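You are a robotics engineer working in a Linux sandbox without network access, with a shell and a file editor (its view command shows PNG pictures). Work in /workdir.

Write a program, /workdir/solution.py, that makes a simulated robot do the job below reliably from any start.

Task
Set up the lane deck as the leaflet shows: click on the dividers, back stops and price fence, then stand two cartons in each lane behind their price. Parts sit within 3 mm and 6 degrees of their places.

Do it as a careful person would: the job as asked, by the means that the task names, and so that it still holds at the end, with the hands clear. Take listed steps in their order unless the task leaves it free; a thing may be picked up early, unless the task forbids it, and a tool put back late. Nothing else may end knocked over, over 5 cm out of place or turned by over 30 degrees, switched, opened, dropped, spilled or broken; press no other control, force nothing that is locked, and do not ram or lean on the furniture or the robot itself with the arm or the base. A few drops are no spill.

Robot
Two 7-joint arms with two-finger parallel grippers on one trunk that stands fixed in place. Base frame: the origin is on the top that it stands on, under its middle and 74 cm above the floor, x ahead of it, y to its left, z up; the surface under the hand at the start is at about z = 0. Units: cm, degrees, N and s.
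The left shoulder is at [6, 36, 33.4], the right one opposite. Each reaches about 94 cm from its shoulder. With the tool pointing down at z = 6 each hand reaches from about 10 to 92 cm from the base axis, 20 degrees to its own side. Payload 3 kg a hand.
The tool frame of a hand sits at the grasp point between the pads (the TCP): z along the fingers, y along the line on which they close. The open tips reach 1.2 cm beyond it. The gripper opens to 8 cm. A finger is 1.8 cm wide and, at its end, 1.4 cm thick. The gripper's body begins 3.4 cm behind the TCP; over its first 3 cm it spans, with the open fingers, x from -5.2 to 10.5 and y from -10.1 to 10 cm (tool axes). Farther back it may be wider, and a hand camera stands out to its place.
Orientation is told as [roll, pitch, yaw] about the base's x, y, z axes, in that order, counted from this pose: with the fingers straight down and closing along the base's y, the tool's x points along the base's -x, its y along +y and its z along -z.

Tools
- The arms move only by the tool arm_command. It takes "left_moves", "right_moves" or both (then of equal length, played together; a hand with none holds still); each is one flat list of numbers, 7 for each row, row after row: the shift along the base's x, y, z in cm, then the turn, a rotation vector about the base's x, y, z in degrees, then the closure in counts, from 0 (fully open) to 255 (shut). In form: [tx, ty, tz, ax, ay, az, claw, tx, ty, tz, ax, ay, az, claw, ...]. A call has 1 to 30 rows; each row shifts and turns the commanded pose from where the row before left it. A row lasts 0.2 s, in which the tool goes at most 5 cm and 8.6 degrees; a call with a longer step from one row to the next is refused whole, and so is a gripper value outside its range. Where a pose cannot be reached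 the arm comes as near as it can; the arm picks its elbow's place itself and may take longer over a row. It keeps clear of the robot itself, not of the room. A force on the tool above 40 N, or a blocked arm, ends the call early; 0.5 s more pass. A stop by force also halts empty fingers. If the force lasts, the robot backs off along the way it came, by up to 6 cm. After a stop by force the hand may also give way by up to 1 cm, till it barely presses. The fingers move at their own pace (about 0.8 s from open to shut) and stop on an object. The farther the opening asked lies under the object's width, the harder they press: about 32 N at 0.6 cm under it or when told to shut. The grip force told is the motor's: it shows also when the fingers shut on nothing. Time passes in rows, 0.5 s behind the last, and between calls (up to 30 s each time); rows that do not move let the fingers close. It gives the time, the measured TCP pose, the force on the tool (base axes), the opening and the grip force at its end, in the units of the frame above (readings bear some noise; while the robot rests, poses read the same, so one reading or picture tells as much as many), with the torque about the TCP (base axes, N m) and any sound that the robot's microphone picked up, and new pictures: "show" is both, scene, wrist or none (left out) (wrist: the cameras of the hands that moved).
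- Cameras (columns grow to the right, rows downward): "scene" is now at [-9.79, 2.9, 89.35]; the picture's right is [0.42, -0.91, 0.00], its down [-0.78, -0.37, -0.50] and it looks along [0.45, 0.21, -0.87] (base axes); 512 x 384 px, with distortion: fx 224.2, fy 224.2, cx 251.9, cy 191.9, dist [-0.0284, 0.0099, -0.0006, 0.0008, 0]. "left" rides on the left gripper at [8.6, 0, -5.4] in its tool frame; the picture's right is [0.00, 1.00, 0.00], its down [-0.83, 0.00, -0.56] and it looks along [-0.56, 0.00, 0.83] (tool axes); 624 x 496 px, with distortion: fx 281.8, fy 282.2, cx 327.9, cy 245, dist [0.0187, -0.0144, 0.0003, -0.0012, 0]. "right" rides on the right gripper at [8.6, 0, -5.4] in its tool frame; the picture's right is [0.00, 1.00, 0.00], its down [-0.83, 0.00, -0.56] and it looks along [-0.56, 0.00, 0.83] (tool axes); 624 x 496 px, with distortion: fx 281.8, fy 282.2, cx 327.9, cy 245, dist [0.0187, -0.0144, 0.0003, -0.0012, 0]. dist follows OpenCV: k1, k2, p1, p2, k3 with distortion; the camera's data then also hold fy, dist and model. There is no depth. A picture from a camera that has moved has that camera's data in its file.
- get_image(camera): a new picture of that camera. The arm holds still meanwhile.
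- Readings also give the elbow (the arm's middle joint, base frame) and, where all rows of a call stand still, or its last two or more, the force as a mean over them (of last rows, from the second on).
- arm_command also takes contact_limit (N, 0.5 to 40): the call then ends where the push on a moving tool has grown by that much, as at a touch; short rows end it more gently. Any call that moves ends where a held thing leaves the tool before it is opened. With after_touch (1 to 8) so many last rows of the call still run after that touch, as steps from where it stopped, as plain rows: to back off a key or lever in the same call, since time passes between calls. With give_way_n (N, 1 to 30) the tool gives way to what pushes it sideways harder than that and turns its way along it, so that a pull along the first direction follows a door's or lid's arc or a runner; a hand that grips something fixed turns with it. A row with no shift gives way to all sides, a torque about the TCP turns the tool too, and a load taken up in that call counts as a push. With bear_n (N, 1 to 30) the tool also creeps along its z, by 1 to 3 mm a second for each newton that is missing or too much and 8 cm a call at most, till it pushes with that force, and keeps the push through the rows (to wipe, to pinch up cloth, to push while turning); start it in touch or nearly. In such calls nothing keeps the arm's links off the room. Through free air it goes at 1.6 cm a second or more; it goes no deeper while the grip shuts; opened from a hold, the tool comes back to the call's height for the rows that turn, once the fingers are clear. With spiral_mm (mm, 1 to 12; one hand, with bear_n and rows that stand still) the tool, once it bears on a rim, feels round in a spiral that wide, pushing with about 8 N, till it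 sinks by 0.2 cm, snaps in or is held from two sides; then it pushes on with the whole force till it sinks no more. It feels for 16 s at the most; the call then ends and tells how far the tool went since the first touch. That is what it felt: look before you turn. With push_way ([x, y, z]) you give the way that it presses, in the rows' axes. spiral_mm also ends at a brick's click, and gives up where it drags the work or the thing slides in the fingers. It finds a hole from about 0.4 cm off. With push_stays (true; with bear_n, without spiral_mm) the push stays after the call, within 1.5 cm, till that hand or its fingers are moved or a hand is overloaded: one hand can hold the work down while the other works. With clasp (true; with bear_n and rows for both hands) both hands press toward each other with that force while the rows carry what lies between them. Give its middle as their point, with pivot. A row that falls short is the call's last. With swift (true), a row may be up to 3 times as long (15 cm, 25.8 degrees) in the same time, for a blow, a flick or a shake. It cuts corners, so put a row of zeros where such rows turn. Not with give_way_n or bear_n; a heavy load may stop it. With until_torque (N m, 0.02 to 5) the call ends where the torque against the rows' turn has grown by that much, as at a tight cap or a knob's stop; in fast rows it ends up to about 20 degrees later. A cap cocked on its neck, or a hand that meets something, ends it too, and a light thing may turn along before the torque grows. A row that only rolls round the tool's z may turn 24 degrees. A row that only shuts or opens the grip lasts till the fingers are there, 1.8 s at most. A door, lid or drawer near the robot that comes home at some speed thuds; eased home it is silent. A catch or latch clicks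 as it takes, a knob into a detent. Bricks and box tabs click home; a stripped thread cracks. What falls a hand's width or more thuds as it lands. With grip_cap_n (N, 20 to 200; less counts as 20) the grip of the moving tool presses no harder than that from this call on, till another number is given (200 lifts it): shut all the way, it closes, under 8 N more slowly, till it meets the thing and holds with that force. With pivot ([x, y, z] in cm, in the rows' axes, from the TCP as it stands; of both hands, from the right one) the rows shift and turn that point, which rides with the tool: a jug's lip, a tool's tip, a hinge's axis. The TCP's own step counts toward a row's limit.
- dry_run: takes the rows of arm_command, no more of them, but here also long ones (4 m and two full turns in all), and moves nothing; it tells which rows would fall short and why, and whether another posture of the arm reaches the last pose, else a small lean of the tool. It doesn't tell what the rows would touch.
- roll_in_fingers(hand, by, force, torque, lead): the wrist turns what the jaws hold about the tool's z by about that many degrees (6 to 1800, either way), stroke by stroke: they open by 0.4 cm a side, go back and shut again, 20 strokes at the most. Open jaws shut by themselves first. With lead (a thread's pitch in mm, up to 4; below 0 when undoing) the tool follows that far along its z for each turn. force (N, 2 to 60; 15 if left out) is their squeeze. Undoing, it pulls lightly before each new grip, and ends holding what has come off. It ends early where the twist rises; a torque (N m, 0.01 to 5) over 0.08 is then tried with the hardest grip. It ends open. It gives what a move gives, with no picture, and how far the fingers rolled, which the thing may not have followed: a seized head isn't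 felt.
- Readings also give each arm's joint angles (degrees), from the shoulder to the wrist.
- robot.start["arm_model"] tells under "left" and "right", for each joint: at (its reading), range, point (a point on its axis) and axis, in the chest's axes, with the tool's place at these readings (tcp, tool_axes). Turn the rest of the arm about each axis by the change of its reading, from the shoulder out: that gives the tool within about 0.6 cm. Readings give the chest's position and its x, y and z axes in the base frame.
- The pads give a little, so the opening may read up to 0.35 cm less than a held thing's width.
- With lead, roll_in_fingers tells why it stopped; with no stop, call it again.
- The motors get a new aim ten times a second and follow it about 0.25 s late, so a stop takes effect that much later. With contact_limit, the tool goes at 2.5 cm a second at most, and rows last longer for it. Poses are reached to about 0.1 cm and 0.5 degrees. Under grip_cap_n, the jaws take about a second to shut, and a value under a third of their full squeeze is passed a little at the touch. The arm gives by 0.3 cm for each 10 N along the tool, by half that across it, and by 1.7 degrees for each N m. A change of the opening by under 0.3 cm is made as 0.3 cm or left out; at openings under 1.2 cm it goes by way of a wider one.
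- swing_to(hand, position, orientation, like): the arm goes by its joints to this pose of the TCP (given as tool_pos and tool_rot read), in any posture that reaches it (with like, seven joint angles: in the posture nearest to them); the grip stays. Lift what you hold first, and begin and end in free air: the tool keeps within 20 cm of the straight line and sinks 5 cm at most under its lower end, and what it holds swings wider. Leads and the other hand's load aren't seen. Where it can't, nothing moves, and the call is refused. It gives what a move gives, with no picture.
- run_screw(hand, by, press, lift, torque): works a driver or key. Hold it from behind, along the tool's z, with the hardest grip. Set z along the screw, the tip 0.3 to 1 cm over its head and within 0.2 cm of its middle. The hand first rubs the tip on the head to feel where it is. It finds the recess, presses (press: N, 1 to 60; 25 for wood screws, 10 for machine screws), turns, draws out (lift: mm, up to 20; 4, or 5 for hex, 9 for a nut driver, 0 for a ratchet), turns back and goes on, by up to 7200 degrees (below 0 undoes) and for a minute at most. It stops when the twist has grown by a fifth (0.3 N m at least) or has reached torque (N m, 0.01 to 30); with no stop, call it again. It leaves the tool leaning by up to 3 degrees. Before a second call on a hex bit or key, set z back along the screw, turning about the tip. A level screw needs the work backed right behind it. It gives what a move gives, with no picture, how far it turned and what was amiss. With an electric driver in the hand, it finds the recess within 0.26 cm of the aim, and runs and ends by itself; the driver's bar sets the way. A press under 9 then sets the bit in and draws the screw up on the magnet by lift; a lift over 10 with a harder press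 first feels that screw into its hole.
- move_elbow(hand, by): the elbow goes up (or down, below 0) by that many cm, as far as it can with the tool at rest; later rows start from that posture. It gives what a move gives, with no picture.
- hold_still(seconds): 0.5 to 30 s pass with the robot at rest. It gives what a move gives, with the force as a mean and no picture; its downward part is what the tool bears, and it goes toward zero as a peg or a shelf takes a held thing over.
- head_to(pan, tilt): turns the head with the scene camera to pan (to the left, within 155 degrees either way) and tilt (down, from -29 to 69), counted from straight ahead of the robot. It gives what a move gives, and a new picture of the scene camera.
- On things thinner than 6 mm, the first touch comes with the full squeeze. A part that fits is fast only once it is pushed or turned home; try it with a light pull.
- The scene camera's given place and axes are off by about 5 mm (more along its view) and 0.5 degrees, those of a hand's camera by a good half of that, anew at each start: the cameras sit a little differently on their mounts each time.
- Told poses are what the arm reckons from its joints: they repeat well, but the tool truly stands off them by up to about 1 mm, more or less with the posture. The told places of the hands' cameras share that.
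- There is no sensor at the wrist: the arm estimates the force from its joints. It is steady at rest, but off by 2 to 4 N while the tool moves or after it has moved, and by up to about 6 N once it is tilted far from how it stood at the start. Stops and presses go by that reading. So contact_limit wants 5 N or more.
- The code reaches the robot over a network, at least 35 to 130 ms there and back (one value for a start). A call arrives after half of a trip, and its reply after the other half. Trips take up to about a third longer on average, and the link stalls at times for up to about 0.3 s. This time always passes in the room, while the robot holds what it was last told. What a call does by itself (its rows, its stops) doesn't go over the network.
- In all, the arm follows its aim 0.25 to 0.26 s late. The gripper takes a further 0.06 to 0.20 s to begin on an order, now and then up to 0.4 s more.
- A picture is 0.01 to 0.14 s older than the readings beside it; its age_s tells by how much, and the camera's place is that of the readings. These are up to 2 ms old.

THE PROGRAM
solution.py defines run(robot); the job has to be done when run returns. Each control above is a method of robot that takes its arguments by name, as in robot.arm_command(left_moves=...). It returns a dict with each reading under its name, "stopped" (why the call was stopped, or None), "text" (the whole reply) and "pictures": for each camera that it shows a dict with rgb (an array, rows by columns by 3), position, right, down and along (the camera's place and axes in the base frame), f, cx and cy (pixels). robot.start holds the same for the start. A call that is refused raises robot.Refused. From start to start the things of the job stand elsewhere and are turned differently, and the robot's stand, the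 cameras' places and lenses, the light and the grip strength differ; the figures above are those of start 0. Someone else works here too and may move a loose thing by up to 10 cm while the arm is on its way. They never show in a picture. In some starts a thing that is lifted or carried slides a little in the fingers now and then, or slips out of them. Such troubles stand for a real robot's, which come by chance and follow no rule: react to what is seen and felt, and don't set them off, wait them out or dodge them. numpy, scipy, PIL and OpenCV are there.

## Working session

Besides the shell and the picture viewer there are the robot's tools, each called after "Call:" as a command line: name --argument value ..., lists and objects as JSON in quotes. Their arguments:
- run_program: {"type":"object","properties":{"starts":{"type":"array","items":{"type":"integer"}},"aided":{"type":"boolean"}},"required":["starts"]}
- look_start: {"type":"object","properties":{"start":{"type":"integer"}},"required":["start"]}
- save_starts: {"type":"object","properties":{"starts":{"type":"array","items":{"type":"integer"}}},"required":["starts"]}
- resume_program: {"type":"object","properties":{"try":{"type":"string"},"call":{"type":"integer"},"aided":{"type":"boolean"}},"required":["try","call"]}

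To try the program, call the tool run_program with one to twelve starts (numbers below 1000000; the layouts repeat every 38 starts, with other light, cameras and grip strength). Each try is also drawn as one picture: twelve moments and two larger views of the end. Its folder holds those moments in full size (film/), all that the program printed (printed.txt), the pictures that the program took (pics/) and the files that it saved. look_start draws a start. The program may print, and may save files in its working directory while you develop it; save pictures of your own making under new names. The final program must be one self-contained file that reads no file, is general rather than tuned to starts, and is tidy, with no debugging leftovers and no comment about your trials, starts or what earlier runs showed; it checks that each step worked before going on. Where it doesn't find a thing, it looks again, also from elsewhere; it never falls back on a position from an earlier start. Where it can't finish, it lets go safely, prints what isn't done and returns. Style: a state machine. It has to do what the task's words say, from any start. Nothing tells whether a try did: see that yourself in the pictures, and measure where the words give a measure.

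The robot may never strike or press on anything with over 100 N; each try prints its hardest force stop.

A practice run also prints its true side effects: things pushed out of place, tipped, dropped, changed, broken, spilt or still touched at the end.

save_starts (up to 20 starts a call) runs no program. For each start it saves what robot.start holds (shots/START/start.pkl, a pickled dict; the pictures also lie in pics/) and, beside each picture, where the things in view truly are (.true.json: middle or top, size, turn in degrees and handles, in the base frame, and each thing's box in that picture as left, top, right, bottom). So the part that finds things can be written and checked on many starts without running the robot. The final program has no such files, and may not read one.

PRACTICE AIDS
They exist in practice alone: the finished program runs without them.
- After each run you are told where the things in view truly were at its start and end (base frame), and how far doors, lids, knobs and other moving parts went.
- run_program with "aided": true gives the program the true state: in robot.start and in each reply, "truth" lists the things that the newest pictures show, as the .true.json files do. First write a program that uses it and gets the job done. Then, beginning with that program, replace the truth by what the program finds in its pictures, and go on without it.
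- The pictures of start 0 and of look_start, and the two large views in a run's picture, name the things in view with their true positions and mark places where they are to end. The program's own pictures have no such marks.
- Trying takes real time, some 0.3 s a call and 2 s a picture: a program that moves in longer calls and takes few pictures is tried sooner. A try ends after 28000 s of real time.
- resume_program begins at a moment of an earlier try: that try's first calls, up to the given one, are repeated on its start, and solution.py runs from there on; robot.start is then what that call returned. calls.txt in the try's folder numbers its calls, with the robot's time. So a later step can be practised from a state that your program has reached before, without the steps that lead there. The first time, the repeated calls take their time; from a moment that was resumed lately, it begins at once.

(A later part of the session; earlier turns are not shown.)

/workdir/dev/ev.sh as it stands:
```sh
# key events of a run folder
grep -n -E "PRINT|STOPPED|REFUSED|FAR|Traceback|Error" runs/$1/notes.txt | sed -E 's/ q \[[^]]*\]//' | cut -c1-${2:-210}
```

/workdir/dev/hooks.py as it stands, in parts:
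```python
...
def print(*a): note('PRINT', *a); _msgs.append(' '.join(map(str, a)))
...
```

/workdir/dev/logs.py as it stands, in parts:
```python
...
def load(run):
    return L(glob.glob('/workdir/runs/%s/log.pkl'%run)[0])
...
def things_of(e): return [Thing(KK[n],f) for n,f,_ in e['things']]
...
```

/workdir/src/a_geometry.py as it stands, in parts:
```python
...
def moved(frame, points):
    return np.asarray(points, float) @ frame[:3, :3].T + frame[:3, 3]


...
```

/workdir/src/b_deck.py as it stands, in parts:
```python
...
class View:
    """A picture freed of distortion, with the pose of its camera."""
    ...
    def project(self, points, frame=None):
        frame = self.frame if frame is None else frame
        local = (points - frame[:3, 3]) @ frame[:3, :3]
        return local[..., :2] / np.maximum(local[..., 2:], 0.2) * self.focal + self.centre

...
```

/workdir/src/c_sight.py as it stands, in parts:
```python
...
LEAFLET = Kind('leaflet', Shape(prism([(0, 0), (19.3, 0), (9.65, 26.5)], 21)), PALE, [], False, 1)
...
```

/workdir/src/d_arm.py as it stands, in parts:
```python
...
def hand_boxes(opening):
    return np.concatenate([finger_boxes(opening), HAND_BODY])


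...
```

```bash
cd /workdir; ls runs/025_start18 runs/025_start18/film | head -40; for s in 3 25 18 2 14 22; do echo == $s; sh dev/ev.sh 025_start$s 200; done
```

```text
runs/025_start18:
calls.txt
film
film.png
log.pkl
notes.txt
pics
printed.txt
solution.py
states.pkl

runs/025_start18/film:
00_0s.png
01_21s.png
02_61s.png
03_89s.png
04_149s.png
05_190s.png
06_264s.png
07_328s.png
08_455s.png
09_571s.png
10_751s.png
11_830s.png
== 3
68:PRINT price fence: it had to be pushed into the open
304:    TRUTH approach back stop off(tool) [0.69 6.05 0.04] tilt 0 yaw -69.0 mine -87.5 FAR
316:    TRUTH aim back stop off(tool) [-7.72 -1.16  2.31] tilt 0 yaw -90.0 mine -89.7 FAR
543:  #335 arm_c left rows=6 t=527.9 [32.0, -0.24, 9.12] [0.5, -15.5, -179.8] F [0.0, -0.6, 1.7] w 5.3 e 60.2 STOPPED stopped in row 6 (left hand): the force on the tool changed by as much as was aske
574:  #353 arm_c left rows=5 t=563.3 [31.3, 7.48, 9.64] [0.2, 0.2, -0.6] F [0.6, -1.1, 0.1] w 5.46 e 64.49 STOPPED stopped in row 5 (left hand): the force on the tool changed by as much as was asked; 
621:  #376 arm_c right rows=11 t=601.3 [47.49, -29.89, 9.7] [-0.3, 0.1, 50.7] F [0.6, -0.5, 0.6] w 0.0 e 63.69 STOPPED stopped in row 8 (right hand): the held thing left the tool; the commanded pose i
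626:PRINT flush block carton: it slipped from the fingers
676:  #405 arm_c right rows=5 t=642.4 [28.47, -7.86, 7.76] [-0.1, 14.9, -180.0] F [-0.8, 0.8, 3.0] w 5.46 e 63.9 STOPPED stopped in row 5 (right hand): the force on the tool changed by as much as was 
814:  #513 arm_c right rows=5 t=785.9 [28.53, -35.22, 6.89] [-0.2, 47.2, -45.6] F [2.1, -0.1, 0.7] w 3.08 e 63.08 STOPPED stopped in row 5 (right hand): the force on the tool changed by as much as was
838:    TRUTH aim air freshener carton off(tool) [ 0.15 -0.03  0.38] tilt 1 yaw -90.0 mine 90.0 FAR
843:  #531 arm_c left rows=7 t=823.1 [28.33, -0.21, 9.47] [-0.1, -14.6, 0.0] F [0.5, -0.6, 1.4] w 5.3 e 63.4 STOPPED stopped in row 7 (left hand): the force on the tool changed by as much as was asked
907:PRINT the lane deck is set up
== 25
70:PRINT price fence: it had to be pushed into the open
274:    TRUTH approach back stop off(tool) [ 2.7   9.42 -0.05] tilt 0 yaw -86.0 mine -71.7 FAR
286:    TRUTH aim back stop off(tool) [38.87  9.65  3.11] tilt 0 yaw -83.0 mine -90.3 FAR
357:    TRUTH approach back stop off(tool) [ 0.02  0.03 -0.  ] tilt 90 yaw 20.0 mine -168.5 FAR
367:    TRUTH aim back stop off(tool) [ 0.05  0.02 -0.11] tilt 22 yaw 0.0 mine 0.0 FAR
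524:  #334 arm_c right rows=5 t=502.5 [32.46, -2.79, 7.1] [0.1, 0.4, -0.4] F [1.4, -0.2, 1.7] w 5.47 e 62.29 STOPPED stopped in row 5 (right hand): the force on the tool changed by as much as was aske
555:    TRUTH aim moth ball carton off(tool) [-0.35 -0.03  0.13] tilt 0 yaw 90.0 mine 89.8 FAR
560:  #354 arm_c left rows=6 t=540.6 [31.42, -10.5, 8.75] [-0.1, 0.1, -0.1] F [0.3, -0.1, 0.7] w 5.44 e 56.91 STOPPED stopped in row 6 (left hand): the force on the tool changed by as much as was aske
588:  #371 arm_c left rows=5 t=569.6 [32.02, 4.82, 9.09] [-0.2, -14.6, 179.2] F [1.3, -0.4, 2.2] w 5.33 e 63.21 STOPPED stopped in row 5 (left hand): the force on the tool changed by as much as was as
672:  #413 arm_c right rows=5 t=646.2 [28.42, -2.81, 7.11] [-0.1, 0.1, 179.5] F [0.8, -1.4, 2.4] w 5.47 e 62.7 STOPPED stopped in row 5 (right hand): the force on the tool changed by as much as was as
760:  #467 arm_c left rows=4 t=738.0 [28.52, 4.8, 8.88] [-0.8, 0.2, 180.0] F [0.6, -1.4, -1.0] w 5.33 e 64.13 STOPPED stopped in row 4 (left hand): the force on the tool changed by as much as was aske
789:  #486 arm_c right rows=5 t=776.4 [28.07, 12.59, 9.73] [0.3, -0.3, -0.5] F [1.3, -1.3, 2.0] w 5.47 e 58.79 STOPPED stopped in row 5 (right hand): the force on the tool changed by as much as was as
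826:PRINT the lane deck is set up
== 18
324:    TRUTH aim back stop off(tool) [-22.37 -13.22  13.39] tilt 0 yaw -90.0 mine -90.0 FAR
485:  #300 arm_c right rows=10 t=461.8 [26.76, -7.58, 14.51] [-0.3, -0.3, 178.5] F [-1.4, -1.5, 0.6] w 0.0 e 65.61 STOPPED stopped in row 4 (right hand): the held thing left the tool; the commanded po
490:PRINT moth ball carton: it slipped from the fingers
548:  #335 arm_c right rows=5 t=524.8 [26.47, 4.61, 8.61] [-0.1, 0.1, 179.4] F [1.8, 0.1, 2.0] w 5.46 e 62.3 STOPPED stopped in row 5 (right hand): the force on the tool changed by as much as was aske
570:    TRUTH aim air freshener carton off(tool) [0.25 0.06 0.38] tilt 0 yaw -90.0 mine -89.8 FAR
575:  #349 arm_c right rows=6 t=546.6 [26.78, 19.85, 9.48] [-0.1, -14.9, -179.8] F [1.0, 0.0, 1.1] w 5.33 e 56.29 STOPPED stopped in row 6 (right hand): the force on the tool changed by as much as was
647:  #382 arm_c right rows=22 t=601.4 [39.35, -12.48, 15.77] [0.1, 0.4, 172.5] F [2.0, -2.1, -0.1] w 0.5 e 65.61 HEARD thud STOPPED stopped in row 9 (right hand): the held thing left the tool; the co
652:PRINT flush block carton: it slipped from the fingers
733:  #431 arm_c left rows=5 t=689.1 [23.27, 4.45, 8.7] [0.4, 0.0, -179.7] F [-2.0, 0.5, 0.1] w 5.46 e 64.51 STOPPED stopped in row 5 (left hand): the force on the tool changed by as much as was asked
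788:  #465 arm_c right rows=4 t=760.6 [23.24, 19.87, 9.0] [0.1, 0.1, 0.0] F [0.8, 0.0, 2.7] w 5.36 e 55.71 STOPPED stopped in row 4 (right hand): the force on the tool changed by as much as was asked;
851:PRINT the lane deck is set up
== 2
142:  #118 arm_c left rows=3 t=203.2 [33.08, -3.99, 4.45] [0.0, -15.5, 179.9] F [-2.5, 0.5, 0.9] w 0.23 e 58.5 HEARD snap STOPPED stopped in row 3 (left hand): it sank and bears again, or is held from
317:    TRUTH approach back stop off(tool) [-33.05  -1.59  -1.4 ] tilt 0 yaw -90.0 mine -97.8 FAR
327:    TRUTH aim back stop off(tool) [-7.75  0.96  2.35] tilt 0 yaw -90.0 mine -90.0 FAR
421:    TRUTH approach flush block carton off(tool) [-0.88  2.03 -0.  ] tilt 0 yaw -87.0 mine -87.2 FAR
422:PRINT flush block carton: it is not where it was seen
527:  #325 arm_c left rows=5 t=512.7 [31.94, -0.18, 9.05] [-0.4, -0.5, -179.8] F [-0.9, 1.6, 1.4] w 5.34 e 62.61 STOPPED stopped in row 5 (left hand): the force on the tool changed by as much as was a
608:  #367 arm_c right rows=5 t=586.2 [28.4, -7.81, 8.2] [0.3, 0.3, -0.4] F [0.1, 0.5, 1.8] w 5.46 e 63.97 STOPPED stopped in row 5 (right hand): the force on the tool changed by as much as was asked;
698:  #426 arm_c right rows=5 t=697.2 [27.94, 7.68, 9.82] [0.1, 0.0, -0.1] F [-0.2, 0.3, -0.9] w 5.46 e 59.0 STOPPED stopped in row 5 (right hand): the force on the tool changed by as much as was aske
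734:PRINT the lane deck is set up
== 14
71:PRINT price fence: it had to be pushed into the open
185:  #147 arm_c left rows=3 t=243.5 [33.17, 1.01, 4.56] [0.5, -15.3, 179.3] F [-0.7, -1.5, 1.2] w 0.26 e 59.89 HEARD snap STOPPED stopped in row 3 (left hand): it sank and bears again, or is held fro
303:    TRUTH approach back stop off(tool) [-9.61  2.24  0.  ] tilt 0 yaw -103.0 mine -61.2 FAR
315:    TRUTH aim back stop off(tool) [-7.61 -1.15  2.25] tilt 0 yaw -91.0 mine -90.7 FAR
534:  #331 arm_c left rows=5 t=516.9 [32.01, 4.76, 9.04] [0.3, -15.5, 179.6] F [0.0, -1.3, -0.6] w 5.31 e 63.11 STOPPED stopped in row 5 (left hand): the force on the tool changed by as much as was as
561:  #345 arm_c left rows=5 t=541.7 [31.34, 12.53, 9.66] [0.2, 0.2, 179.9] F [-0.2, -1.7, 0.7] w 5.45 e 65.2 STOPPED stopped in row 5 (left hand): the force on the tool changed by as much as was aske
642:  #387 arm_c right rows=5 t=617.2 [44.05, -24.29, 6.21] [-0.2, 58.1, -135.3] F [-1.9, 0.9, -0.8] w 3.57 e 61.49 STOPPED stopped in row 5 (right hand): the force on the tool changed by as much as w
669:  #402 arm_c right rows=5 t=648.7 [28.66, -2.89, 7.08] [-0.4, -0.4, 179.5] F [0.2, 0.8, -1.4] w 5.48 e 62.7 STOPPED stopped in row 5 (right hand): the force on the tool changed by as much as was a
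699:  #421 arm_c left rows=4 t=689.1 [28.34, -10.54, 8.6] [0.4, 0.1, 179.7] F [0.2, -0.9, -0.3] w 5.45 e 60.0 STOPPED stopped in row 4 (left hand): the force on the tool changed by as much as was aske
749:  #450 arm_c left rows=5 t=736.5 [28.46, 4.82, 9.07] [0.0, -0.2, 179.9] F [-0.1, -0.3, 1.0] w 5.31 e 64.2 STOPPED stopped in row 5 (left hand): the force on the tool changed by as much as was aske
811:PRINT the lane deck is set up
== 22
261:    TRUTH approach back stop off(tool) [ 6.07  0.92 -0.02] tilt 0 yaw -72.0 mine -88.3 FAR
379:  #248 arm_c right rows=16 t=377.2 [42.65, 11.75, 11.97] [0.2, -0.8, 87.2] F [-1.2, 0.9, 0.6] w 0.0 e 56.9 STOPPED stopped in row 6 (right hand): the held thing left the tool; the commanded pose i
384:PRINT price fence: it slipped from the fingers
429:  #279 arm_c right rows=15 t=424.7 [44.04, 8.96, 9.92] [-0.1, -0.1, 88.0] F [-2.0, 0.1, 1.1] w 0.0 e 57.79 STOPPED stopped in row 4 (right hand): the held thing left the tool; the commanded pose i
434:PRINT price fence: it slipped from the fingers
523:    TRUTH approach flush block carton off(tool) [1.22 5.82 0.01] tilt 0 yaw -61.0 mine -62.7 FAR
524:PRINT flush block carton: it is not where it was seen
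603:  #372 arm_c right rows=5 t=559.7 [31.56, -0.75, 8.82] [0.1, 15.1, 90.4] F [-1.2, 0.9, 1.2] w 2.97 e 61.19 STOPPED stopped in row 5 (right hand): the force on the tool changed by as much as was as
740:  #445 arm_c left rows=5 t=687.9 [28.32, -0.65, 8.67] [0.2, 0.0, -179.5] F [-1.0, 1.1, -0.4] w 5.45 e 62.83 STOPPED stopped in row 5 (left hand): the force on the tool changed by as much as was as
856:PRINT the lane deck is set up
```

View /workdir/runs/025_start18/film.png

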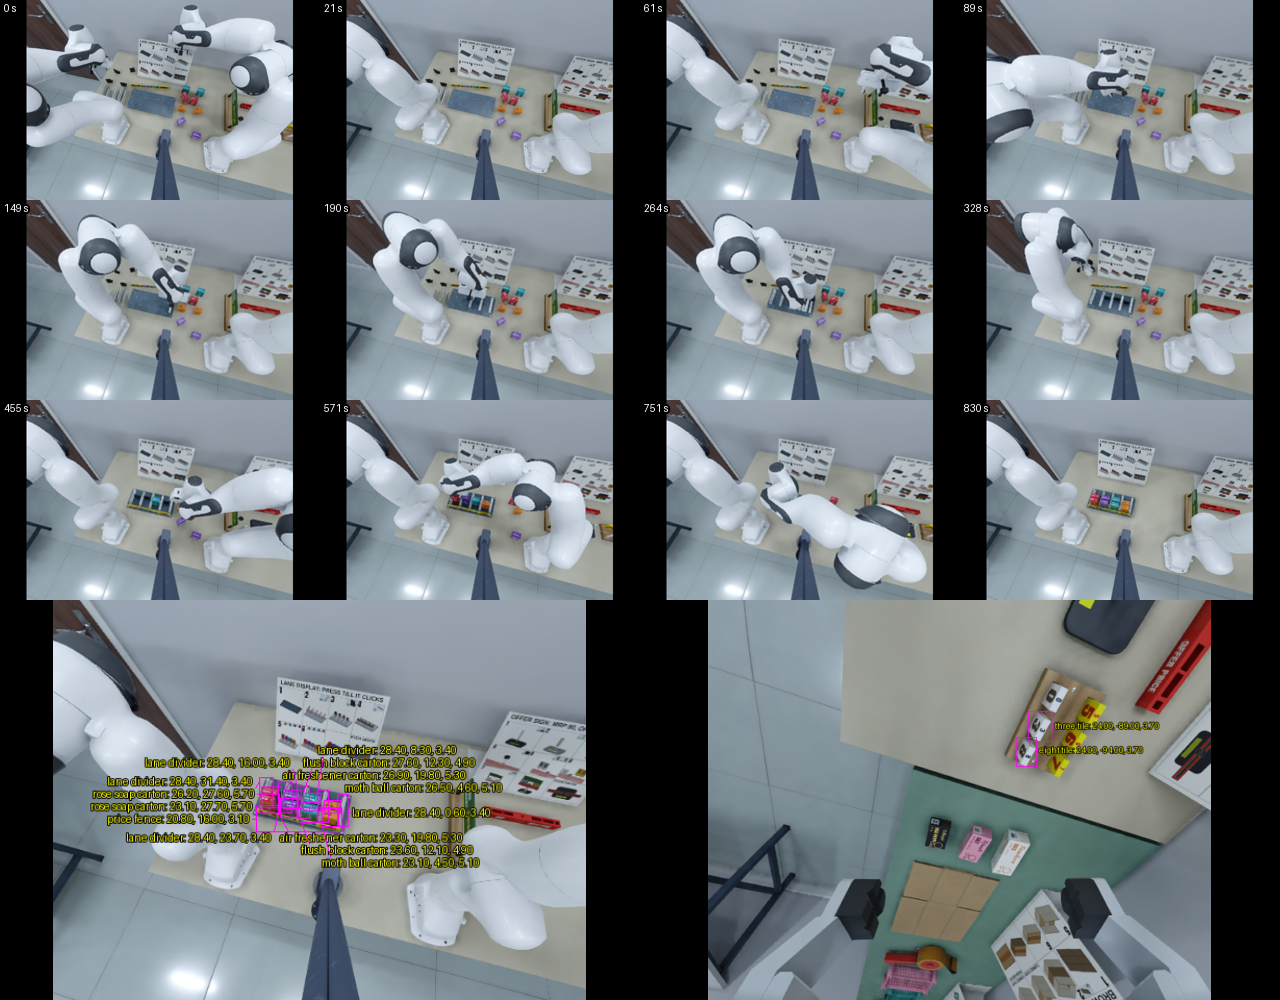

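```bash
cd /workdir && ls tmp/*.png pics | head -40; grep -n "Take\|facing\|leaflet" -i tmp/*.txt 2>/dev/null | head; cat dev/logs.py
```

```text
tmp/m.png
tmp/m2.png

pics:
from dev.common import *
load_src(globals(),['a_geometry','b_deck','c_shapes','c_sight','d_arm'])
KK={k.name:k for k in [*KINDS,LEAFLET,DECK,ARM_FOOT,HEAD_POLE]}
TN={'lane divider':DIVIDER,'back stop':STOP,'price fence':FENCE,**{k.name:k for k in CARTONS}}
PAL=np.array([(255,0,0),(160,0,255),(0,200,200),(255,140,0),(255,255,255),(0,90,0),(255,255,0),(70,70,110)],np.float32)
def load(run):
    return L(glob.glob('/workdir/runs/%s/log.pkl'%run)[0])
def view_of(e,mount=None,table=None,deck=None):
    p=dict(e['pic']); p['rgb']=cv2.imdecode(p['rgb'],1)
    v=View(p,e['mount'] if mount is None else mount,e['tool']@hand_boxes(e['opening'])[:7] if e['name']!='scene' else ())
    t=e['table'] if table is None else table
    if t is not None: classify(v,t,e['deck'] if deck is None else deck)
    return v
def things_of(e): return [Thing(KK[n],f) for n,f,_ in e['things']]
def truth(e):
    t=e.get('truth') or []
    return t.get('things',[]) if isinstance(t,dict) else t
def draw(v,things,s=1,others=()):
    im=np.uint8(cv2.resize(v.rgb,None,fx=s,fy=s,interpolation=cv2.INTER_CUBIC).clip(0,255)).copy()
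    for t in things:
        p,n,o=visible_edges(t,v,[x for x in list(things)+list(others) if x is not t])
        for u,k in zip((v.project(p)+.5)*s-.5,o): cv2.circle(im,tuple(np.int32(np.round(u*16))),8,(0,255,0) if k else (255,0,255),-1,cv2.LINE_AA,4)
    return im
def cls(v): return v.classes@PAL/255
```

```bash
cd /workdir && cat > tmp/q13.py <<'E'
from dev.logs import *
best=[]
for run in ('025_start18','025_start2','025_start14','025_start22'):
    E=load(run)
    for i,e in enumerate(E):
        if e['name']=='scene' or not e['things']: continue
        T=things_of(E[-1]); lf=[t for t in T if t.kind is LEAFLET][0]
        p=dict(e['pic']); p['rgb']=cv2.imdecode(p['rgb'],1); v=View(p,e['mount'],e['tool']@hand_boxes(e['opening'])[:7])
        c=moved(lf.frame,[(9.65,21,26.5),(9.65,-21,26.5),(0,-21,0),(0,21,0)])
        g=moved(lf.frame,[(9.65*a,21*b,26.5*a) for a in np.linspace(0,1,9) for b in np.linspace(-1,1,13)])
        px=v.project(g); ok=(px[:,0]>0)&(px[:,0]<624)&(px[:,1]>0)&(px[:,1]<496)
        best.append((ok.mean()/np.linalg.norm(v.eye-g.mean(0)),run,i,v,lf))
best.sort(key=lambda b:-b[0]); ims=[]
for b in best[:2]:
    print(b[:3]); v,lf=b[3:]
    a,bb=np.meshgrid(np.linspace(1.05,0,700),np.linspace(1.05,-1.05,1040),indexing='ij')
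    g=moved(lf.frame,np.stack([9.65*a,21*bb,26.5*a],-1)); px=np.float32(v.project(g))
    ims.append(cv2.remap(np.uint8(v.rgb),px[...,0],px[...,1],cv2.INTER_CUBIC))
cv2.imwrite('tmp/m.png',np.vstack(ims)[...,::-1])
E
python3 tmp/q13.py
```

```text
(np.float64(0.026953542771930693), '025_start14', 23)
(np.float64(0.02647461558550507), '025_start14', 21)
```

View /workdir/tmp/m.png

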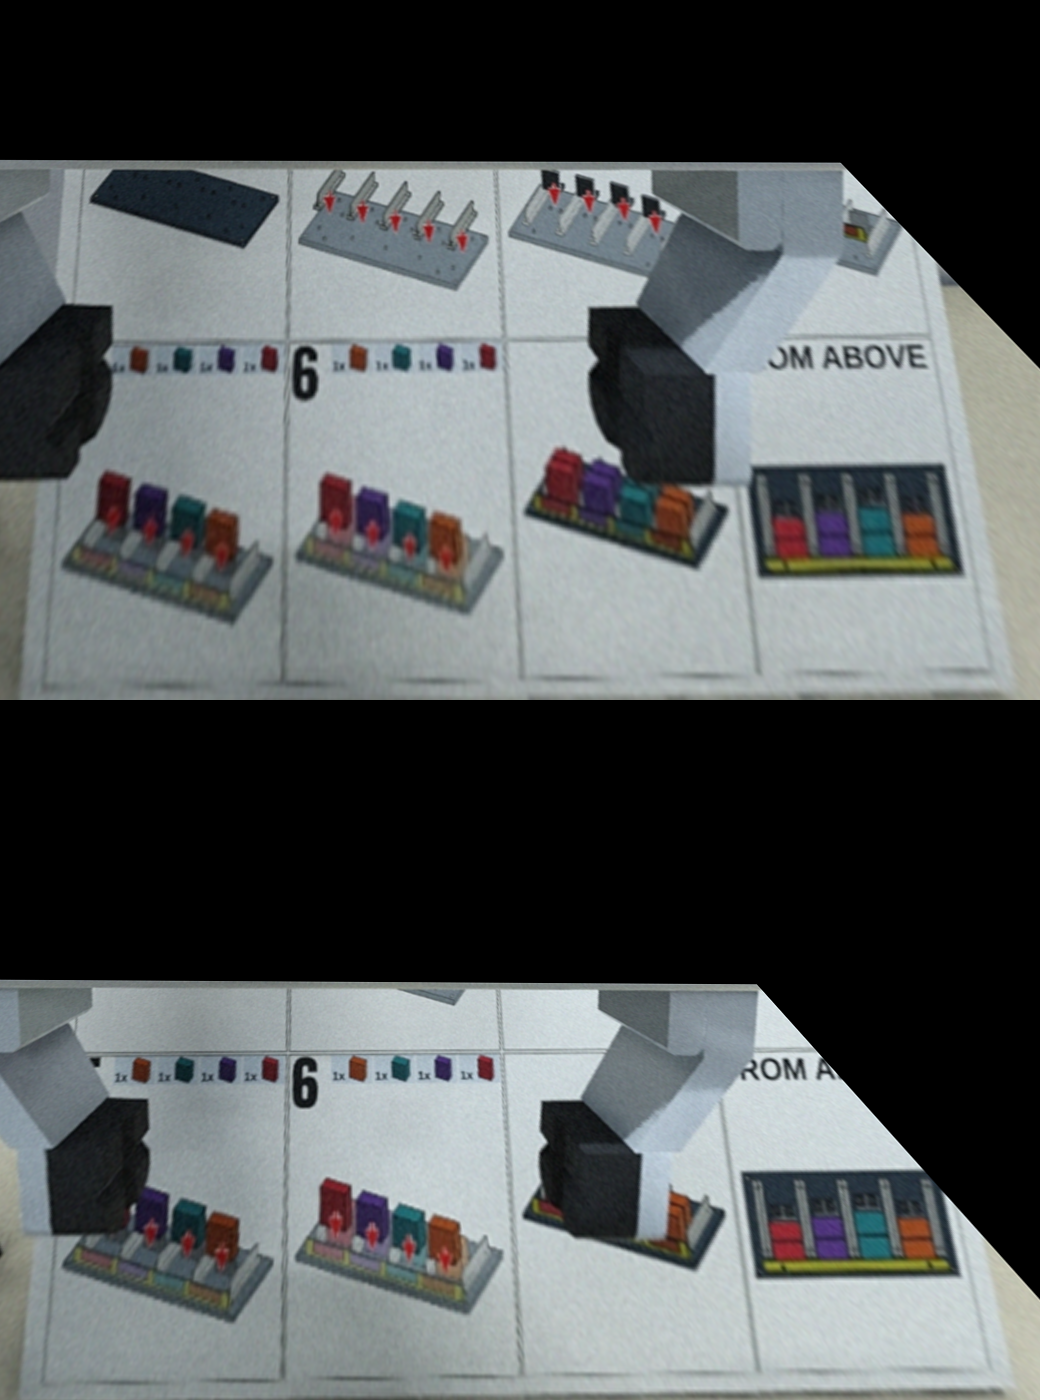

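Call:
run_program --starts '[30,6,8,9,11,13]' --aided true

```text
start 30: the program ran to its end; ended at 746 s after 455 calls; force stops 0; side effects: none; picture: runs/026_start30/film.png
truly, at the start (base frame, cm): rose soap carton middle [40.5, -11.6, 4.3], turned -82.0 degrees; rose soap carton middle [43.0, -25.0, 4.3], turned -106.0 degrees; air freshener carton middle [16.5, -12.4, 3.9], turned -94.0 degrees; air freshener carton middle [13.7, -23.1, 3.9], turned -63.0 degrees; flush block carton middle [56.2, -5.9, 3.5], turned -71.0 degrees; flush block carton middle [58.2, -21.0, 3.5], turned -70.0 degrees; moth ball carton middle [32.2, -14.1, 3.7], turned -71.0 degrees; moth ball carton middle [33.5, -27.3, 3.7], turned -50.0 degrees; lane divider middle [26.5, 55.8, 2.0], turned -88.0 degrees; lane divider middle [29.1, 47.4, 2.0], turned -80.0 degrees; lane divider middle [30.0, 42.9, 2.0], turned -88.0 degrees; lane divider middle [31.1, 37.7, 2.0], turned -97.0 degrees; lane divider middle [31.5, 32.7, 2.0], turned -92.0 degrees; back stop middle [42.8, 47.1, 2.8], turned -104.0 degrees; back stop middle [43.8, 39.1, 2.8], turned -111.0 degrees; back stop middle [50.8, 47.7, 2.8], turned -68.0 degrees
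truly, at the end (base frame, cm): rose soap carton middle [31.3, 22.6, 5.7], turned -90.0 degrees; rose soap carton middle [28.2, 22.5, 5.7], turned -91.0 degrees; air freshener carton middle [31.9, 14.8, 5.3], turned -90.0 degrees; air freshener carton middle [28.3, 15.0, 5.3], turned 90.0 degrees; flush block carton middle [32.5, 7.3, 4.9], turned -90.0 degrees; flush block carton middle [28.7, 7.1, 4.9], turned -91.0 degrees; moth ball carton middle [31.5, -0.6, 5.1], turned -91.0 degrees; moth ball carton middle [28.3, -0.5, 5.1], turned -90.0 degrees; lane divider middle [33.4, 18.7, 3.4], turned -90.0 degrees; lane divider middle [33.4, 26.4, 3.4], turned -90.0 degrees; lane divider middle [33.4, 11.0, 3.4], turned -90.0 degrees; lane divider middle [33.4, 3.3, 3.4], turned -90.0 degrees; lane divider middle [33.4, -4.4, 3.4], turned -90.0 degrees; price fence middle [25.8, 11.0, 3.1], turned -90.0 degrees; zero tile middle [29.0, -89.0, 3.7], turned -90.0 degrees; three tile middle [29.0, -94.0, 3.7], turned -90.0 degrees
price fence: it slipped from the fingers | the lane deck is set up cpu 115

start 6: the program ran to its end; ended at 885 s after 499 calls; force stops 0; side effects: none; picture: runs/026_start6/film.png
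truly, at the start (base frame, cm): rose soap carton middle [43.0, -10.5, 4.3], turned -116.0 degrees; rose soap carton middle [39.4, -28.2, 4.3], turned -105.0 degrees; air freshener carton middle [16.3, -7.6, 3.9], turned -96.0 degrees; air freshener carton middle [19.2, -18.9, 3.9], turned -111.0 degrees; flush block carton middle [49.7, -14.5, 3.5], turned -96.0 degrees; flush block carton middle [54.7, -22.9, 3.5], turned -119.0 degrees; moth ball carton middle [35.4, -15.4, 3.7], turned -86.0 degrees; moth ball carton middle [31.4, -27.2, 3.7], turned -89.0 degrees; lane divider middle [32.5, 41.5, 2.0], turned -93.0 degrees; lane divider middle [33.5, 36.7, 2.0], turned -89.0 degrees; lane divider middle [34.7, 32.8, 2.0], turned -87.0 degrees; back stop middle [33.3, 50.2, 2.8], turned -112.0 degrees; back stop middle [44.1, 32.5, 2.8], turned -100.0 degrees; back stop middle [59.2, 34.0, 2.8], turned -108.0 degrees; back stop middle [38.9, 47.2, 2.8], turned -119.0 degrees; price fence middle [45.9, 12.3, 1.7], turned -93.0 degrees
truly, at the end (base frame, cm): rose soap carton middle [31.3, 22.7, 5.7], turned -90.0 degrees; rose soap carton middle [28.2, 22.5, 5.7], turned -90.0 degrees; air freshener carton middle [31.9, 15.0, 5.3], turned -90.0 degrees; air freshener carton middle [28.5, 14.8, 5.3], turned 90.0 degrees; flush block carton middle [32.5, 7.2, 4.9], turned -90.0 degrees; flush block carton middle [28.6, 7.2, 4.9], turned -90.0 degrees; moth ball carton middle [31.6, -0.5, 5.1], turned -90.0 degrees; moth ball carton middle [28.2, -0.5, 5.1], turned -90.0 degrees; lane divider middle [33.4, 18.7, 3.4], turned -90.0 degrees; lane divider middle [33.4, 26.4, 3.4], turned -90.0 degrees; lane divider middle [33.4, 11.0, 3.4], turned -90.0 degrees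; lane divider middle [33.4, 3.3, 3.4], turned -90.0 degrees; lane divider middle [33.4, -4.4, 3.4], turned -90.0 degrees; back stop middle [34.3, 22.6, 4.2], turned -90.0 degrees; back stop middle [34.7, -0.6, 4.2], turned -90.0 degrees; back stop middle [35.9, 7.1, 4.2], turned -90.0 degrees
back stop: it slipped from the fingers | the lane deck is set up cpu 322

start 8: the program ran to its end; ended at 3599 s after 2022 calls; force stops 0; side effects: none; picture: runs/026_start8/film.png
truly, at the start (base frame, cm): rose soap carton middle [44.7, 4.6, 4.3], turned -93.0 degrees; rose soap carton middle [43.6, -4.4, 4.3], turned -97.0 degrees; air freshener carton middle [21.7, 6.1, 3.9], turned -85.0 degrees; air freshener carton middle [24.7, -7.0, 3.9], turned -73.0 degrees; flush block carton middle [51.1, 7.4, 3.5], turned -103.0 degrees; flush block carton middle [54.3, -7.2, 3.5], turned -93.0 degrees; moth ball carton middle [35.3, 6.2, 3.7], turned -85.0 degrees; moth ball carton middle [32.4, -1.6, 3.7], turned -73.0 degrees; lane divider middle [18.1, 60.2, 2.0], turned -123.0 degrees; lane divider middle [27.2, 69.9, 2.0], turned -73.0 degrees; lane divider middle [32.0, 63.3, 2.0], turned -83.0 degrees; lane divider middle [31.5, 57.1, 2.0], turned -92.0 degrees; lane divider middle [27.5, 53.7, 2.0], turned -89.0 degrees; back stop middle [42.8, 69.7, 2.8], turned -70.0 degrees; back stop middle [56.0, 46.6, 2.8], turned -81.0 degrees; back stop middle [53.3, 70.5, 2.8], turned -91.0 degrees
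truly, at the end (base frame, cm): rose soap carton middle [31.3, 42.4, 5.7], turned -90.0 degrees; rose soap carton middle [48.5, 25.0, 4.3], turned -90.0 degrees; air freshener carton middle [31.9, 35.1, 5.3], turned -90.0 degrees; air freshener carton middle [28.6, 34.8, 5.3], turned 90.0 degrees; flush block carton middle [32.5, 27.1, 4.9], turned -90.0 degrees; flush block carton middle [28.7, 27.2, 4.9], turned -90.0 degrees; moth ball carton middle [31.6, 19.5, 5.1], turned -90.0 degrees; moth ball carton middle [28.3, 19.5, 5.1], turned -90.0 degrees; lane divider middle [33.4, 46.4, 3.4], turned -90.0 degrees; lane divider middle [33.4, 23.3, 3.4], turned -90.0 degrees; lane divider middle [33.4, 15.6, 3.4], turned -90.0 degrees; lane divider middle [33.4, 31.0, 3.4], turned -90.0 degrees; lane divider middle [33.4, 38.7, 3.4], turned -90.0 degrees; price fence middle [25.8, 31.0, 3.1], turned -90.0 degrees; eight tile middle [29.0, -79.0, 3.7], turned -90.0 degrees; three tile middle [29.0, -74.0, 3.7], turned -90.0 degrees
price fence: the hand did not get there | price fence: the hand did not get there | price fence: the hand did not get there | price fence: the hand did not get there | price fence: the hand did not get there | flush block carton: it slipped from the fingers | not done: front rose soap carton cpu 607

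start 9: the program ran to its end; ended at 663 s after 385 calls; force stops 0; side effects: none; picture: runs/026_start9/film.png
truly, at the start (base frame, cm): rose soap carton middle [47.0, 14.7, 4.3], turned -91.0 degrees; rose soap carton middle [39.6, -5.2, 4.3], turned 22.0 degrees; air freshener carton middle [20.7, 6.4, 3.9], turned -74.0 degrees; air freshener carton middle [15.1, -4.6, 3.9], turned -80.0 degrees; flush block carton middle [46.2, 5.6, 3.5], turned -113.0 degrees; flush block carton middle [39.5, 6.5, 3.5], turned -89.0 degrees; moth ball carton middle [32.1, 7.5, 3.7], turned -101.0 degrees; moth ball carton middle [33.0, 0.9, 3.7], turned 1.0 degrees; lane divider middle [26.2, 70.9, 2.0], turned -91.0 degrees; lane divider middle [28.4, 66.4, 2.0], turned -94.0 degrees; lane divider middle [31.0, 62.3, 2.0], turned -93.0 degrees; lane divider middle [29.7, 57.1, 2.0], turned -87.0 degrees; lane divider middle [30.3, 52.3, 2.0], turned -93.0 degrees; back stop middle [40.4, 64.4, 2.8], turned -93.0 degrees; back stop middle [42.1, 56.8, 2.8], turned -107.0 degrees; back stop middle [62.5, 59.9, 2.8], turned -68.0 degrees
truly, at the end (base frame, cm): rose soap carton middle [47.0, 14.7, 4.3], turned -91.0 degrees; rose soap carton middle [39.6, -5.2, 4.3], turned 22.0 degrees; air freshener carton middle [20.7, 6.4, 3.9], turned -74.0 degrees; air freshener carton middle [15.1, -4.6, 3.9], turned -80.0 degrees; flush block carton middle [46.2, 5.6, 3.5], turned -113.0 degrees; flush block carton middle [39.5, 6.5, 3.5], turned -89.0 degrees; moth ball carton middle [32.1, 7.5, 3.7], turned -101.0 degrees; moth ball carton middle [33.0, 0.9, 3.7], turned 1.0 degrees; lane divider middle [33.4, 31.0, 3.4], turned -90.0 degrees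; lane divider middle [33.4, 46.4, 3.4], turned -90.0 degrees; lane divider middle [33.4, 38.7, 3.4], turned -90.0 degrees; lane divider middle [33.4, 15.6, 3.4], turned -90.0 degrees; lane divider middle [33.4, 23.3, 3.4], turned -90.0 degrees; back stop middle [35.9, 27.2, 4.2], turned -90.0 degrees; back stop middle [34.7, 19.5, 4.2], turned -90.0 degrees; back stop middle [34.3, 42.6, 4.2], turned -90.0 degrees
price fence: it had to be pushed into the open | no way to set the price fence | no way to set the price fence | no way to set the price fence | not done: price fence, rear flush block carton, rear moth ball carton, rear air freshener carton, rear rose soap carton, front flush block carton, front moth ball carton, front air freshener carton, front rose soap carton cpu 235

start 11: the program ran to its end; ended at 750 s after 442 calls; force stops 0; side effects: none; picture: runs/026_start11/film.png
truly, at the start (base frame, cm): rose soap carton middle [41.7, -4.1, 4.3], turned 69.0 degrees; rose soap carton middle [42.7, -14.1, 4.3], turned -73.0 degrees; air freshener carton middle [19.5, -5.3, 3.9], turned -104.0 degrees; air freshener carton middle [24.3, -13.7, 3.9], turned -80.0 degrees; flush block carton middle [52.2, -6.2, 3.5], turned -109.0 degrees; flush block carton middle [57.1, -15.6, 3.5], turned -86.0 degrees; moth ball carton middle [33.1, -6.7, 3.7], turned -86.0 degrees; moth ball carton middle [35.8, -17.8, 3.7], turned -122.0 degrees; lane divider middle [22.2, 61.2, 2.0], turned -79.0 degrees; lane divider middle [31.4, 56.6, 2.0], turned -87.0 degrees; lane divider middle [29.4, 52.5, 2.0], turned -94.0 degrees; lane divider middle [28.7, 48.4, 2.0], turned -94.0 degrees; lane divider middle [25.3, 43.7, 2.0], turned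 -83.0 degrees; back stop middle [35.9, 62.9, 2.8], turned -93.0 degrees; back stop middle [39.1, 45.0, 2.8], turned -100.0 degrees; back stop middle [59.5, 45.1, 2.8], turned -96.0 degrees
truly, at the end (base frame, cm): rose soap carton middle [31.2, 32.6, 5.7], turned 90.0 degrees; rose soap carton middle [28.2, 32.6, 5.7], turned -90.0 degrees; air freshener carton middle [31.9, 24.9, 5.3], turned -90.0 degrees; air freshener carton middle [28.5, 24.9, 5.3], turned 90.0 degrees; flush block carton middle [32.5, 17.1, 4.9], turned -90.0 degrees; flush block carton middle [28.6, 17.2, 4.9], turned -90.0 degrees; moth ball carton middle [31.5, 9.4, 5.1], turned -90.0 degrees; moth ball carton middle [28.2, 9.4, 5.1], turned -90.0 degrees; lane divider middle [33.4, 13.3, 3.4], turned -90.0 degrees; lane divider middle [33.4, 5.6, 3.4], turned -90.0 degrees; lane divider middle [33.4, 21.0, 3.4], turned -90.0 degrees; lane divider middle [33.4, 28.7, 3.4], turned -90.0 degrees; lane divider middle [33.4, 36.4, 3.4], turned -90.0 degrees; back stop middle [35.1, 24.9, 4.2], turned -90.0 degrees; back stop middle [34.7, 9.5, 4.2], turned -90.0 degrees; back stop middle [34.3, 32.6, 4.2], turned -90.0 degrees
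the lane deck is set up cpu 107

start 13: the program ran to its end; ended at 784 s after 472 calls; force stops 1, the hardest at 43 N; side effects: none; picture: runs/026_start13/film.png
truly, at the start (base frame, cm): rose soap carton middle [43.9, -5.0, 4.3], turned -93.0 degrees; rose soap carton middle [37.1, -19.4, 4.3], turned -88.0 degrees; air freshener carton middle [19.8, 6.7, 3.9], turned -100.0 degrees; air freshener carton middle [25.7, -18.0, 3.9], turned -99.0 degrees; flush block carton middle [59.2, 0.1, 3.5], turned -116.0 degrees; flush block carton middle [50.4, -11.9, 3.5], turned -91.0 degrees; moth ball carton middle [45.8, 4.5, 3.7], turned -77.0 degrees; moth ball carton middle [34.0, -9.6, 3.7], turned 17.0 degrees; lane divider middle [20.0, 61.3, 2.0], turned -101.0 degrees; lane divider middle [32.1, 56.0, 2.0], turned -92.0 degrees; lane divider middle [30.6, 52.0, 2.0], turned -89.0 degrees; lane divider middle [25.5, 47.3, 2.0], turned -92.0 degrees; lane divider middle [32.4, 42.9, 2.0], turned -85.0 degrees; back stop middle [41.3, 61.9, 2.8], turned -112.0 degrees; back stop middle [44.3, 46.7, 2.8], turned -115.0 degrees; back stop middle [49.8, 55.1, 2.8], turned -79.0 degrees
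truly, at the end (base frame, cm): rose soap carton middle [31.2, 32.6, 5.7], turned -90.0 degrees; rose soap carton middle [28.1, 32.6, 5.7], turned -90.0 degrees; air freshener carton middle [31.9, 24.9, 5.3], turned -91.0 degrees; air freshener carton middle [28.3, 24.9, 5.3], turned 90.0 degrees; flush block carton middle [28.5, 17.2, 4.9], turned 90.0 degrees; flush block carton middle [32.5, 17.1, 4.9], turned -89.0 degrees; moth ball carton middle [31.6, 9.5, 5.1], turned -90.0 degrees; moth ball carton middle [28.3, 9.5, 5.1], turned 90.0 degrees; lane divider middle [33.4, 36.4, 3.4], turned -90.0 degrees; lane divider middle [33.4, 21.0, 3.4], turned -90.0 degrees; lane divider middle [33.4, 13.3, 3.4], turned -90.0 degrees; lane divider middle [33.4, 28.7, 3.4], turned -90.0 degrees; lane divider middle [33.4, 5.6, 3.4], turned -90.0 degrees; back stop middle [34.3, 32.6, 4.2], turned -90.0 degrees; back stop middle [34.7, 9.5, 4.2], turned -90.0 degrees; back stop middle [35.1, 24.9, 4.2], turned -90.0 degrees
the lane deck is set up cpu 120
```

```bash
cd /workdir; cat runs/026_start30/printed.txt | cut -c1-300; for s in 30 6 8 9 11 13; do echo == $s; sh dev/ev.sh 026_start$s 200 | grep -v "changed by as\|TRUTH a[a-z]* back stop\|force on the tool ch"; done
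```

```text
price fence: it slipped from the fingers | the lane deck is set up cpu 115
== 30
78:    TRUTH aim divider off(tool) [ 0.5  -0.03 -0.34] tilt 1 yaw -90.0 mine -90.1 FAR
83:  #88 arm_c left rows=3 t=157.8 [32.81, -4.41, 4.51] [0.5, -30.3, 179.7] F [1.7, -2.2, 2.0] w 0.26 e 56.79 HEARD snap STOPPED stopped in row 3 (left hand): it sank and bears again, or is held from 
374:  #243 arm_c left rows=17 t=385.2 [45.43, 13.5, 11.95] [0.3, 0.0, -93.3] F [0.8, -0.6, 0.6] w 0.0 e 63.49 STOPPED stopped in row 6 (left hand): the held thing left the tool; the commanded pose is 
379:PRINT price fence: it slipped from the fingers
535:    TRUTH aim air freshener carton off(tool) [0.15 0.03 0.55] tilt 0 yaw -90.0 mine 89.7 FAR
767:PRINT the lane deck is set up
== 6
270:  #184 arm_c left rows=24 t=285.0 [38.93, 45.25, 11.99] [-0.1, 0.5, -116.9] F [1.3, 2.3, -1.0] w 0.0 e 65.8 STOPPED stopped in row 6 (left hand): the held thing left the tool; the commanded pose i
275:PRINT back stop: it slipped from the fingers
828:PRINT the lane deck is set up
== 8
418:PRINT price fence: the hand did not get there
460:PRINT price fence: the hand did not get there
502:PRINT price fence: the hand did not get there
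543:PRINT price fence: the hand did not get there
582:PRINT price fence: the hand did not get there
763:    TRUTH aim air freshener carton off(tool) [0.37 0.01 1.14] tilt 2 yaw -90.0 mine -90.0 FAR
845:  #555 arm_c right rows=30 t=998.1 [50.87, -2.74, 23.63] [-0.8, 0.0, 177.5] F [0.4, 0.4, 1.7] w 0.0 e 63.41 HEARD thud STOPPED stopped in row 12 (right hand): the held thing left the tool; the com
850:PRINT flush block carton: it slipped from the fingers
1001:    TRUTH aim air freshener carton off(tool) [0.01 0.01 0.64] tilt 1 yaw 90.0 mine 89.9 FAR
1576:    TRUTH aim rose soap carton off(tool) [-0.08  0.09  1.08] tilt 1 yaw -90.0 mine -90.1 FAR
2860:PRINT not done: front rose soap carton
== 9
376:PRINT price fence: it had to be pushed into the open
417:PRINT no way to set the price fence
477:PRINT no way to set the price fence
541:PRINT no way to set the price fence
545:PRINT not done: price fence, rear flush block carton, rear moth ball carton, rear air freshener carton, rear rose soap carton, front flush block carton, front moth ball carton, front air freshener
== 11
408:  #266 arm_c right rows=3 t=430.1 [25.19, 19.39, 4.5] [0.2, 0.4, 89.9] F [0.6, -1.3, 0.8] w 0.25 e 53.01 STOPPED stopped in row 3 (right hand): it sank and bears again, or is held from two sides; 
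730:PRINT the lane deck is set up
== 13
304:  #202 arm_c left rows=5 t=315.6 [33.98, 24.86, 6.36] [0.1, 14.9, -90.1] F [-1.8, 1.2, 4.5] w 0.35 e 64.2 HEARD snap STOPPED stopped in row 5 (left hand): the force on the tool passed its limit at
784:PRINT the lane deck is set up
```

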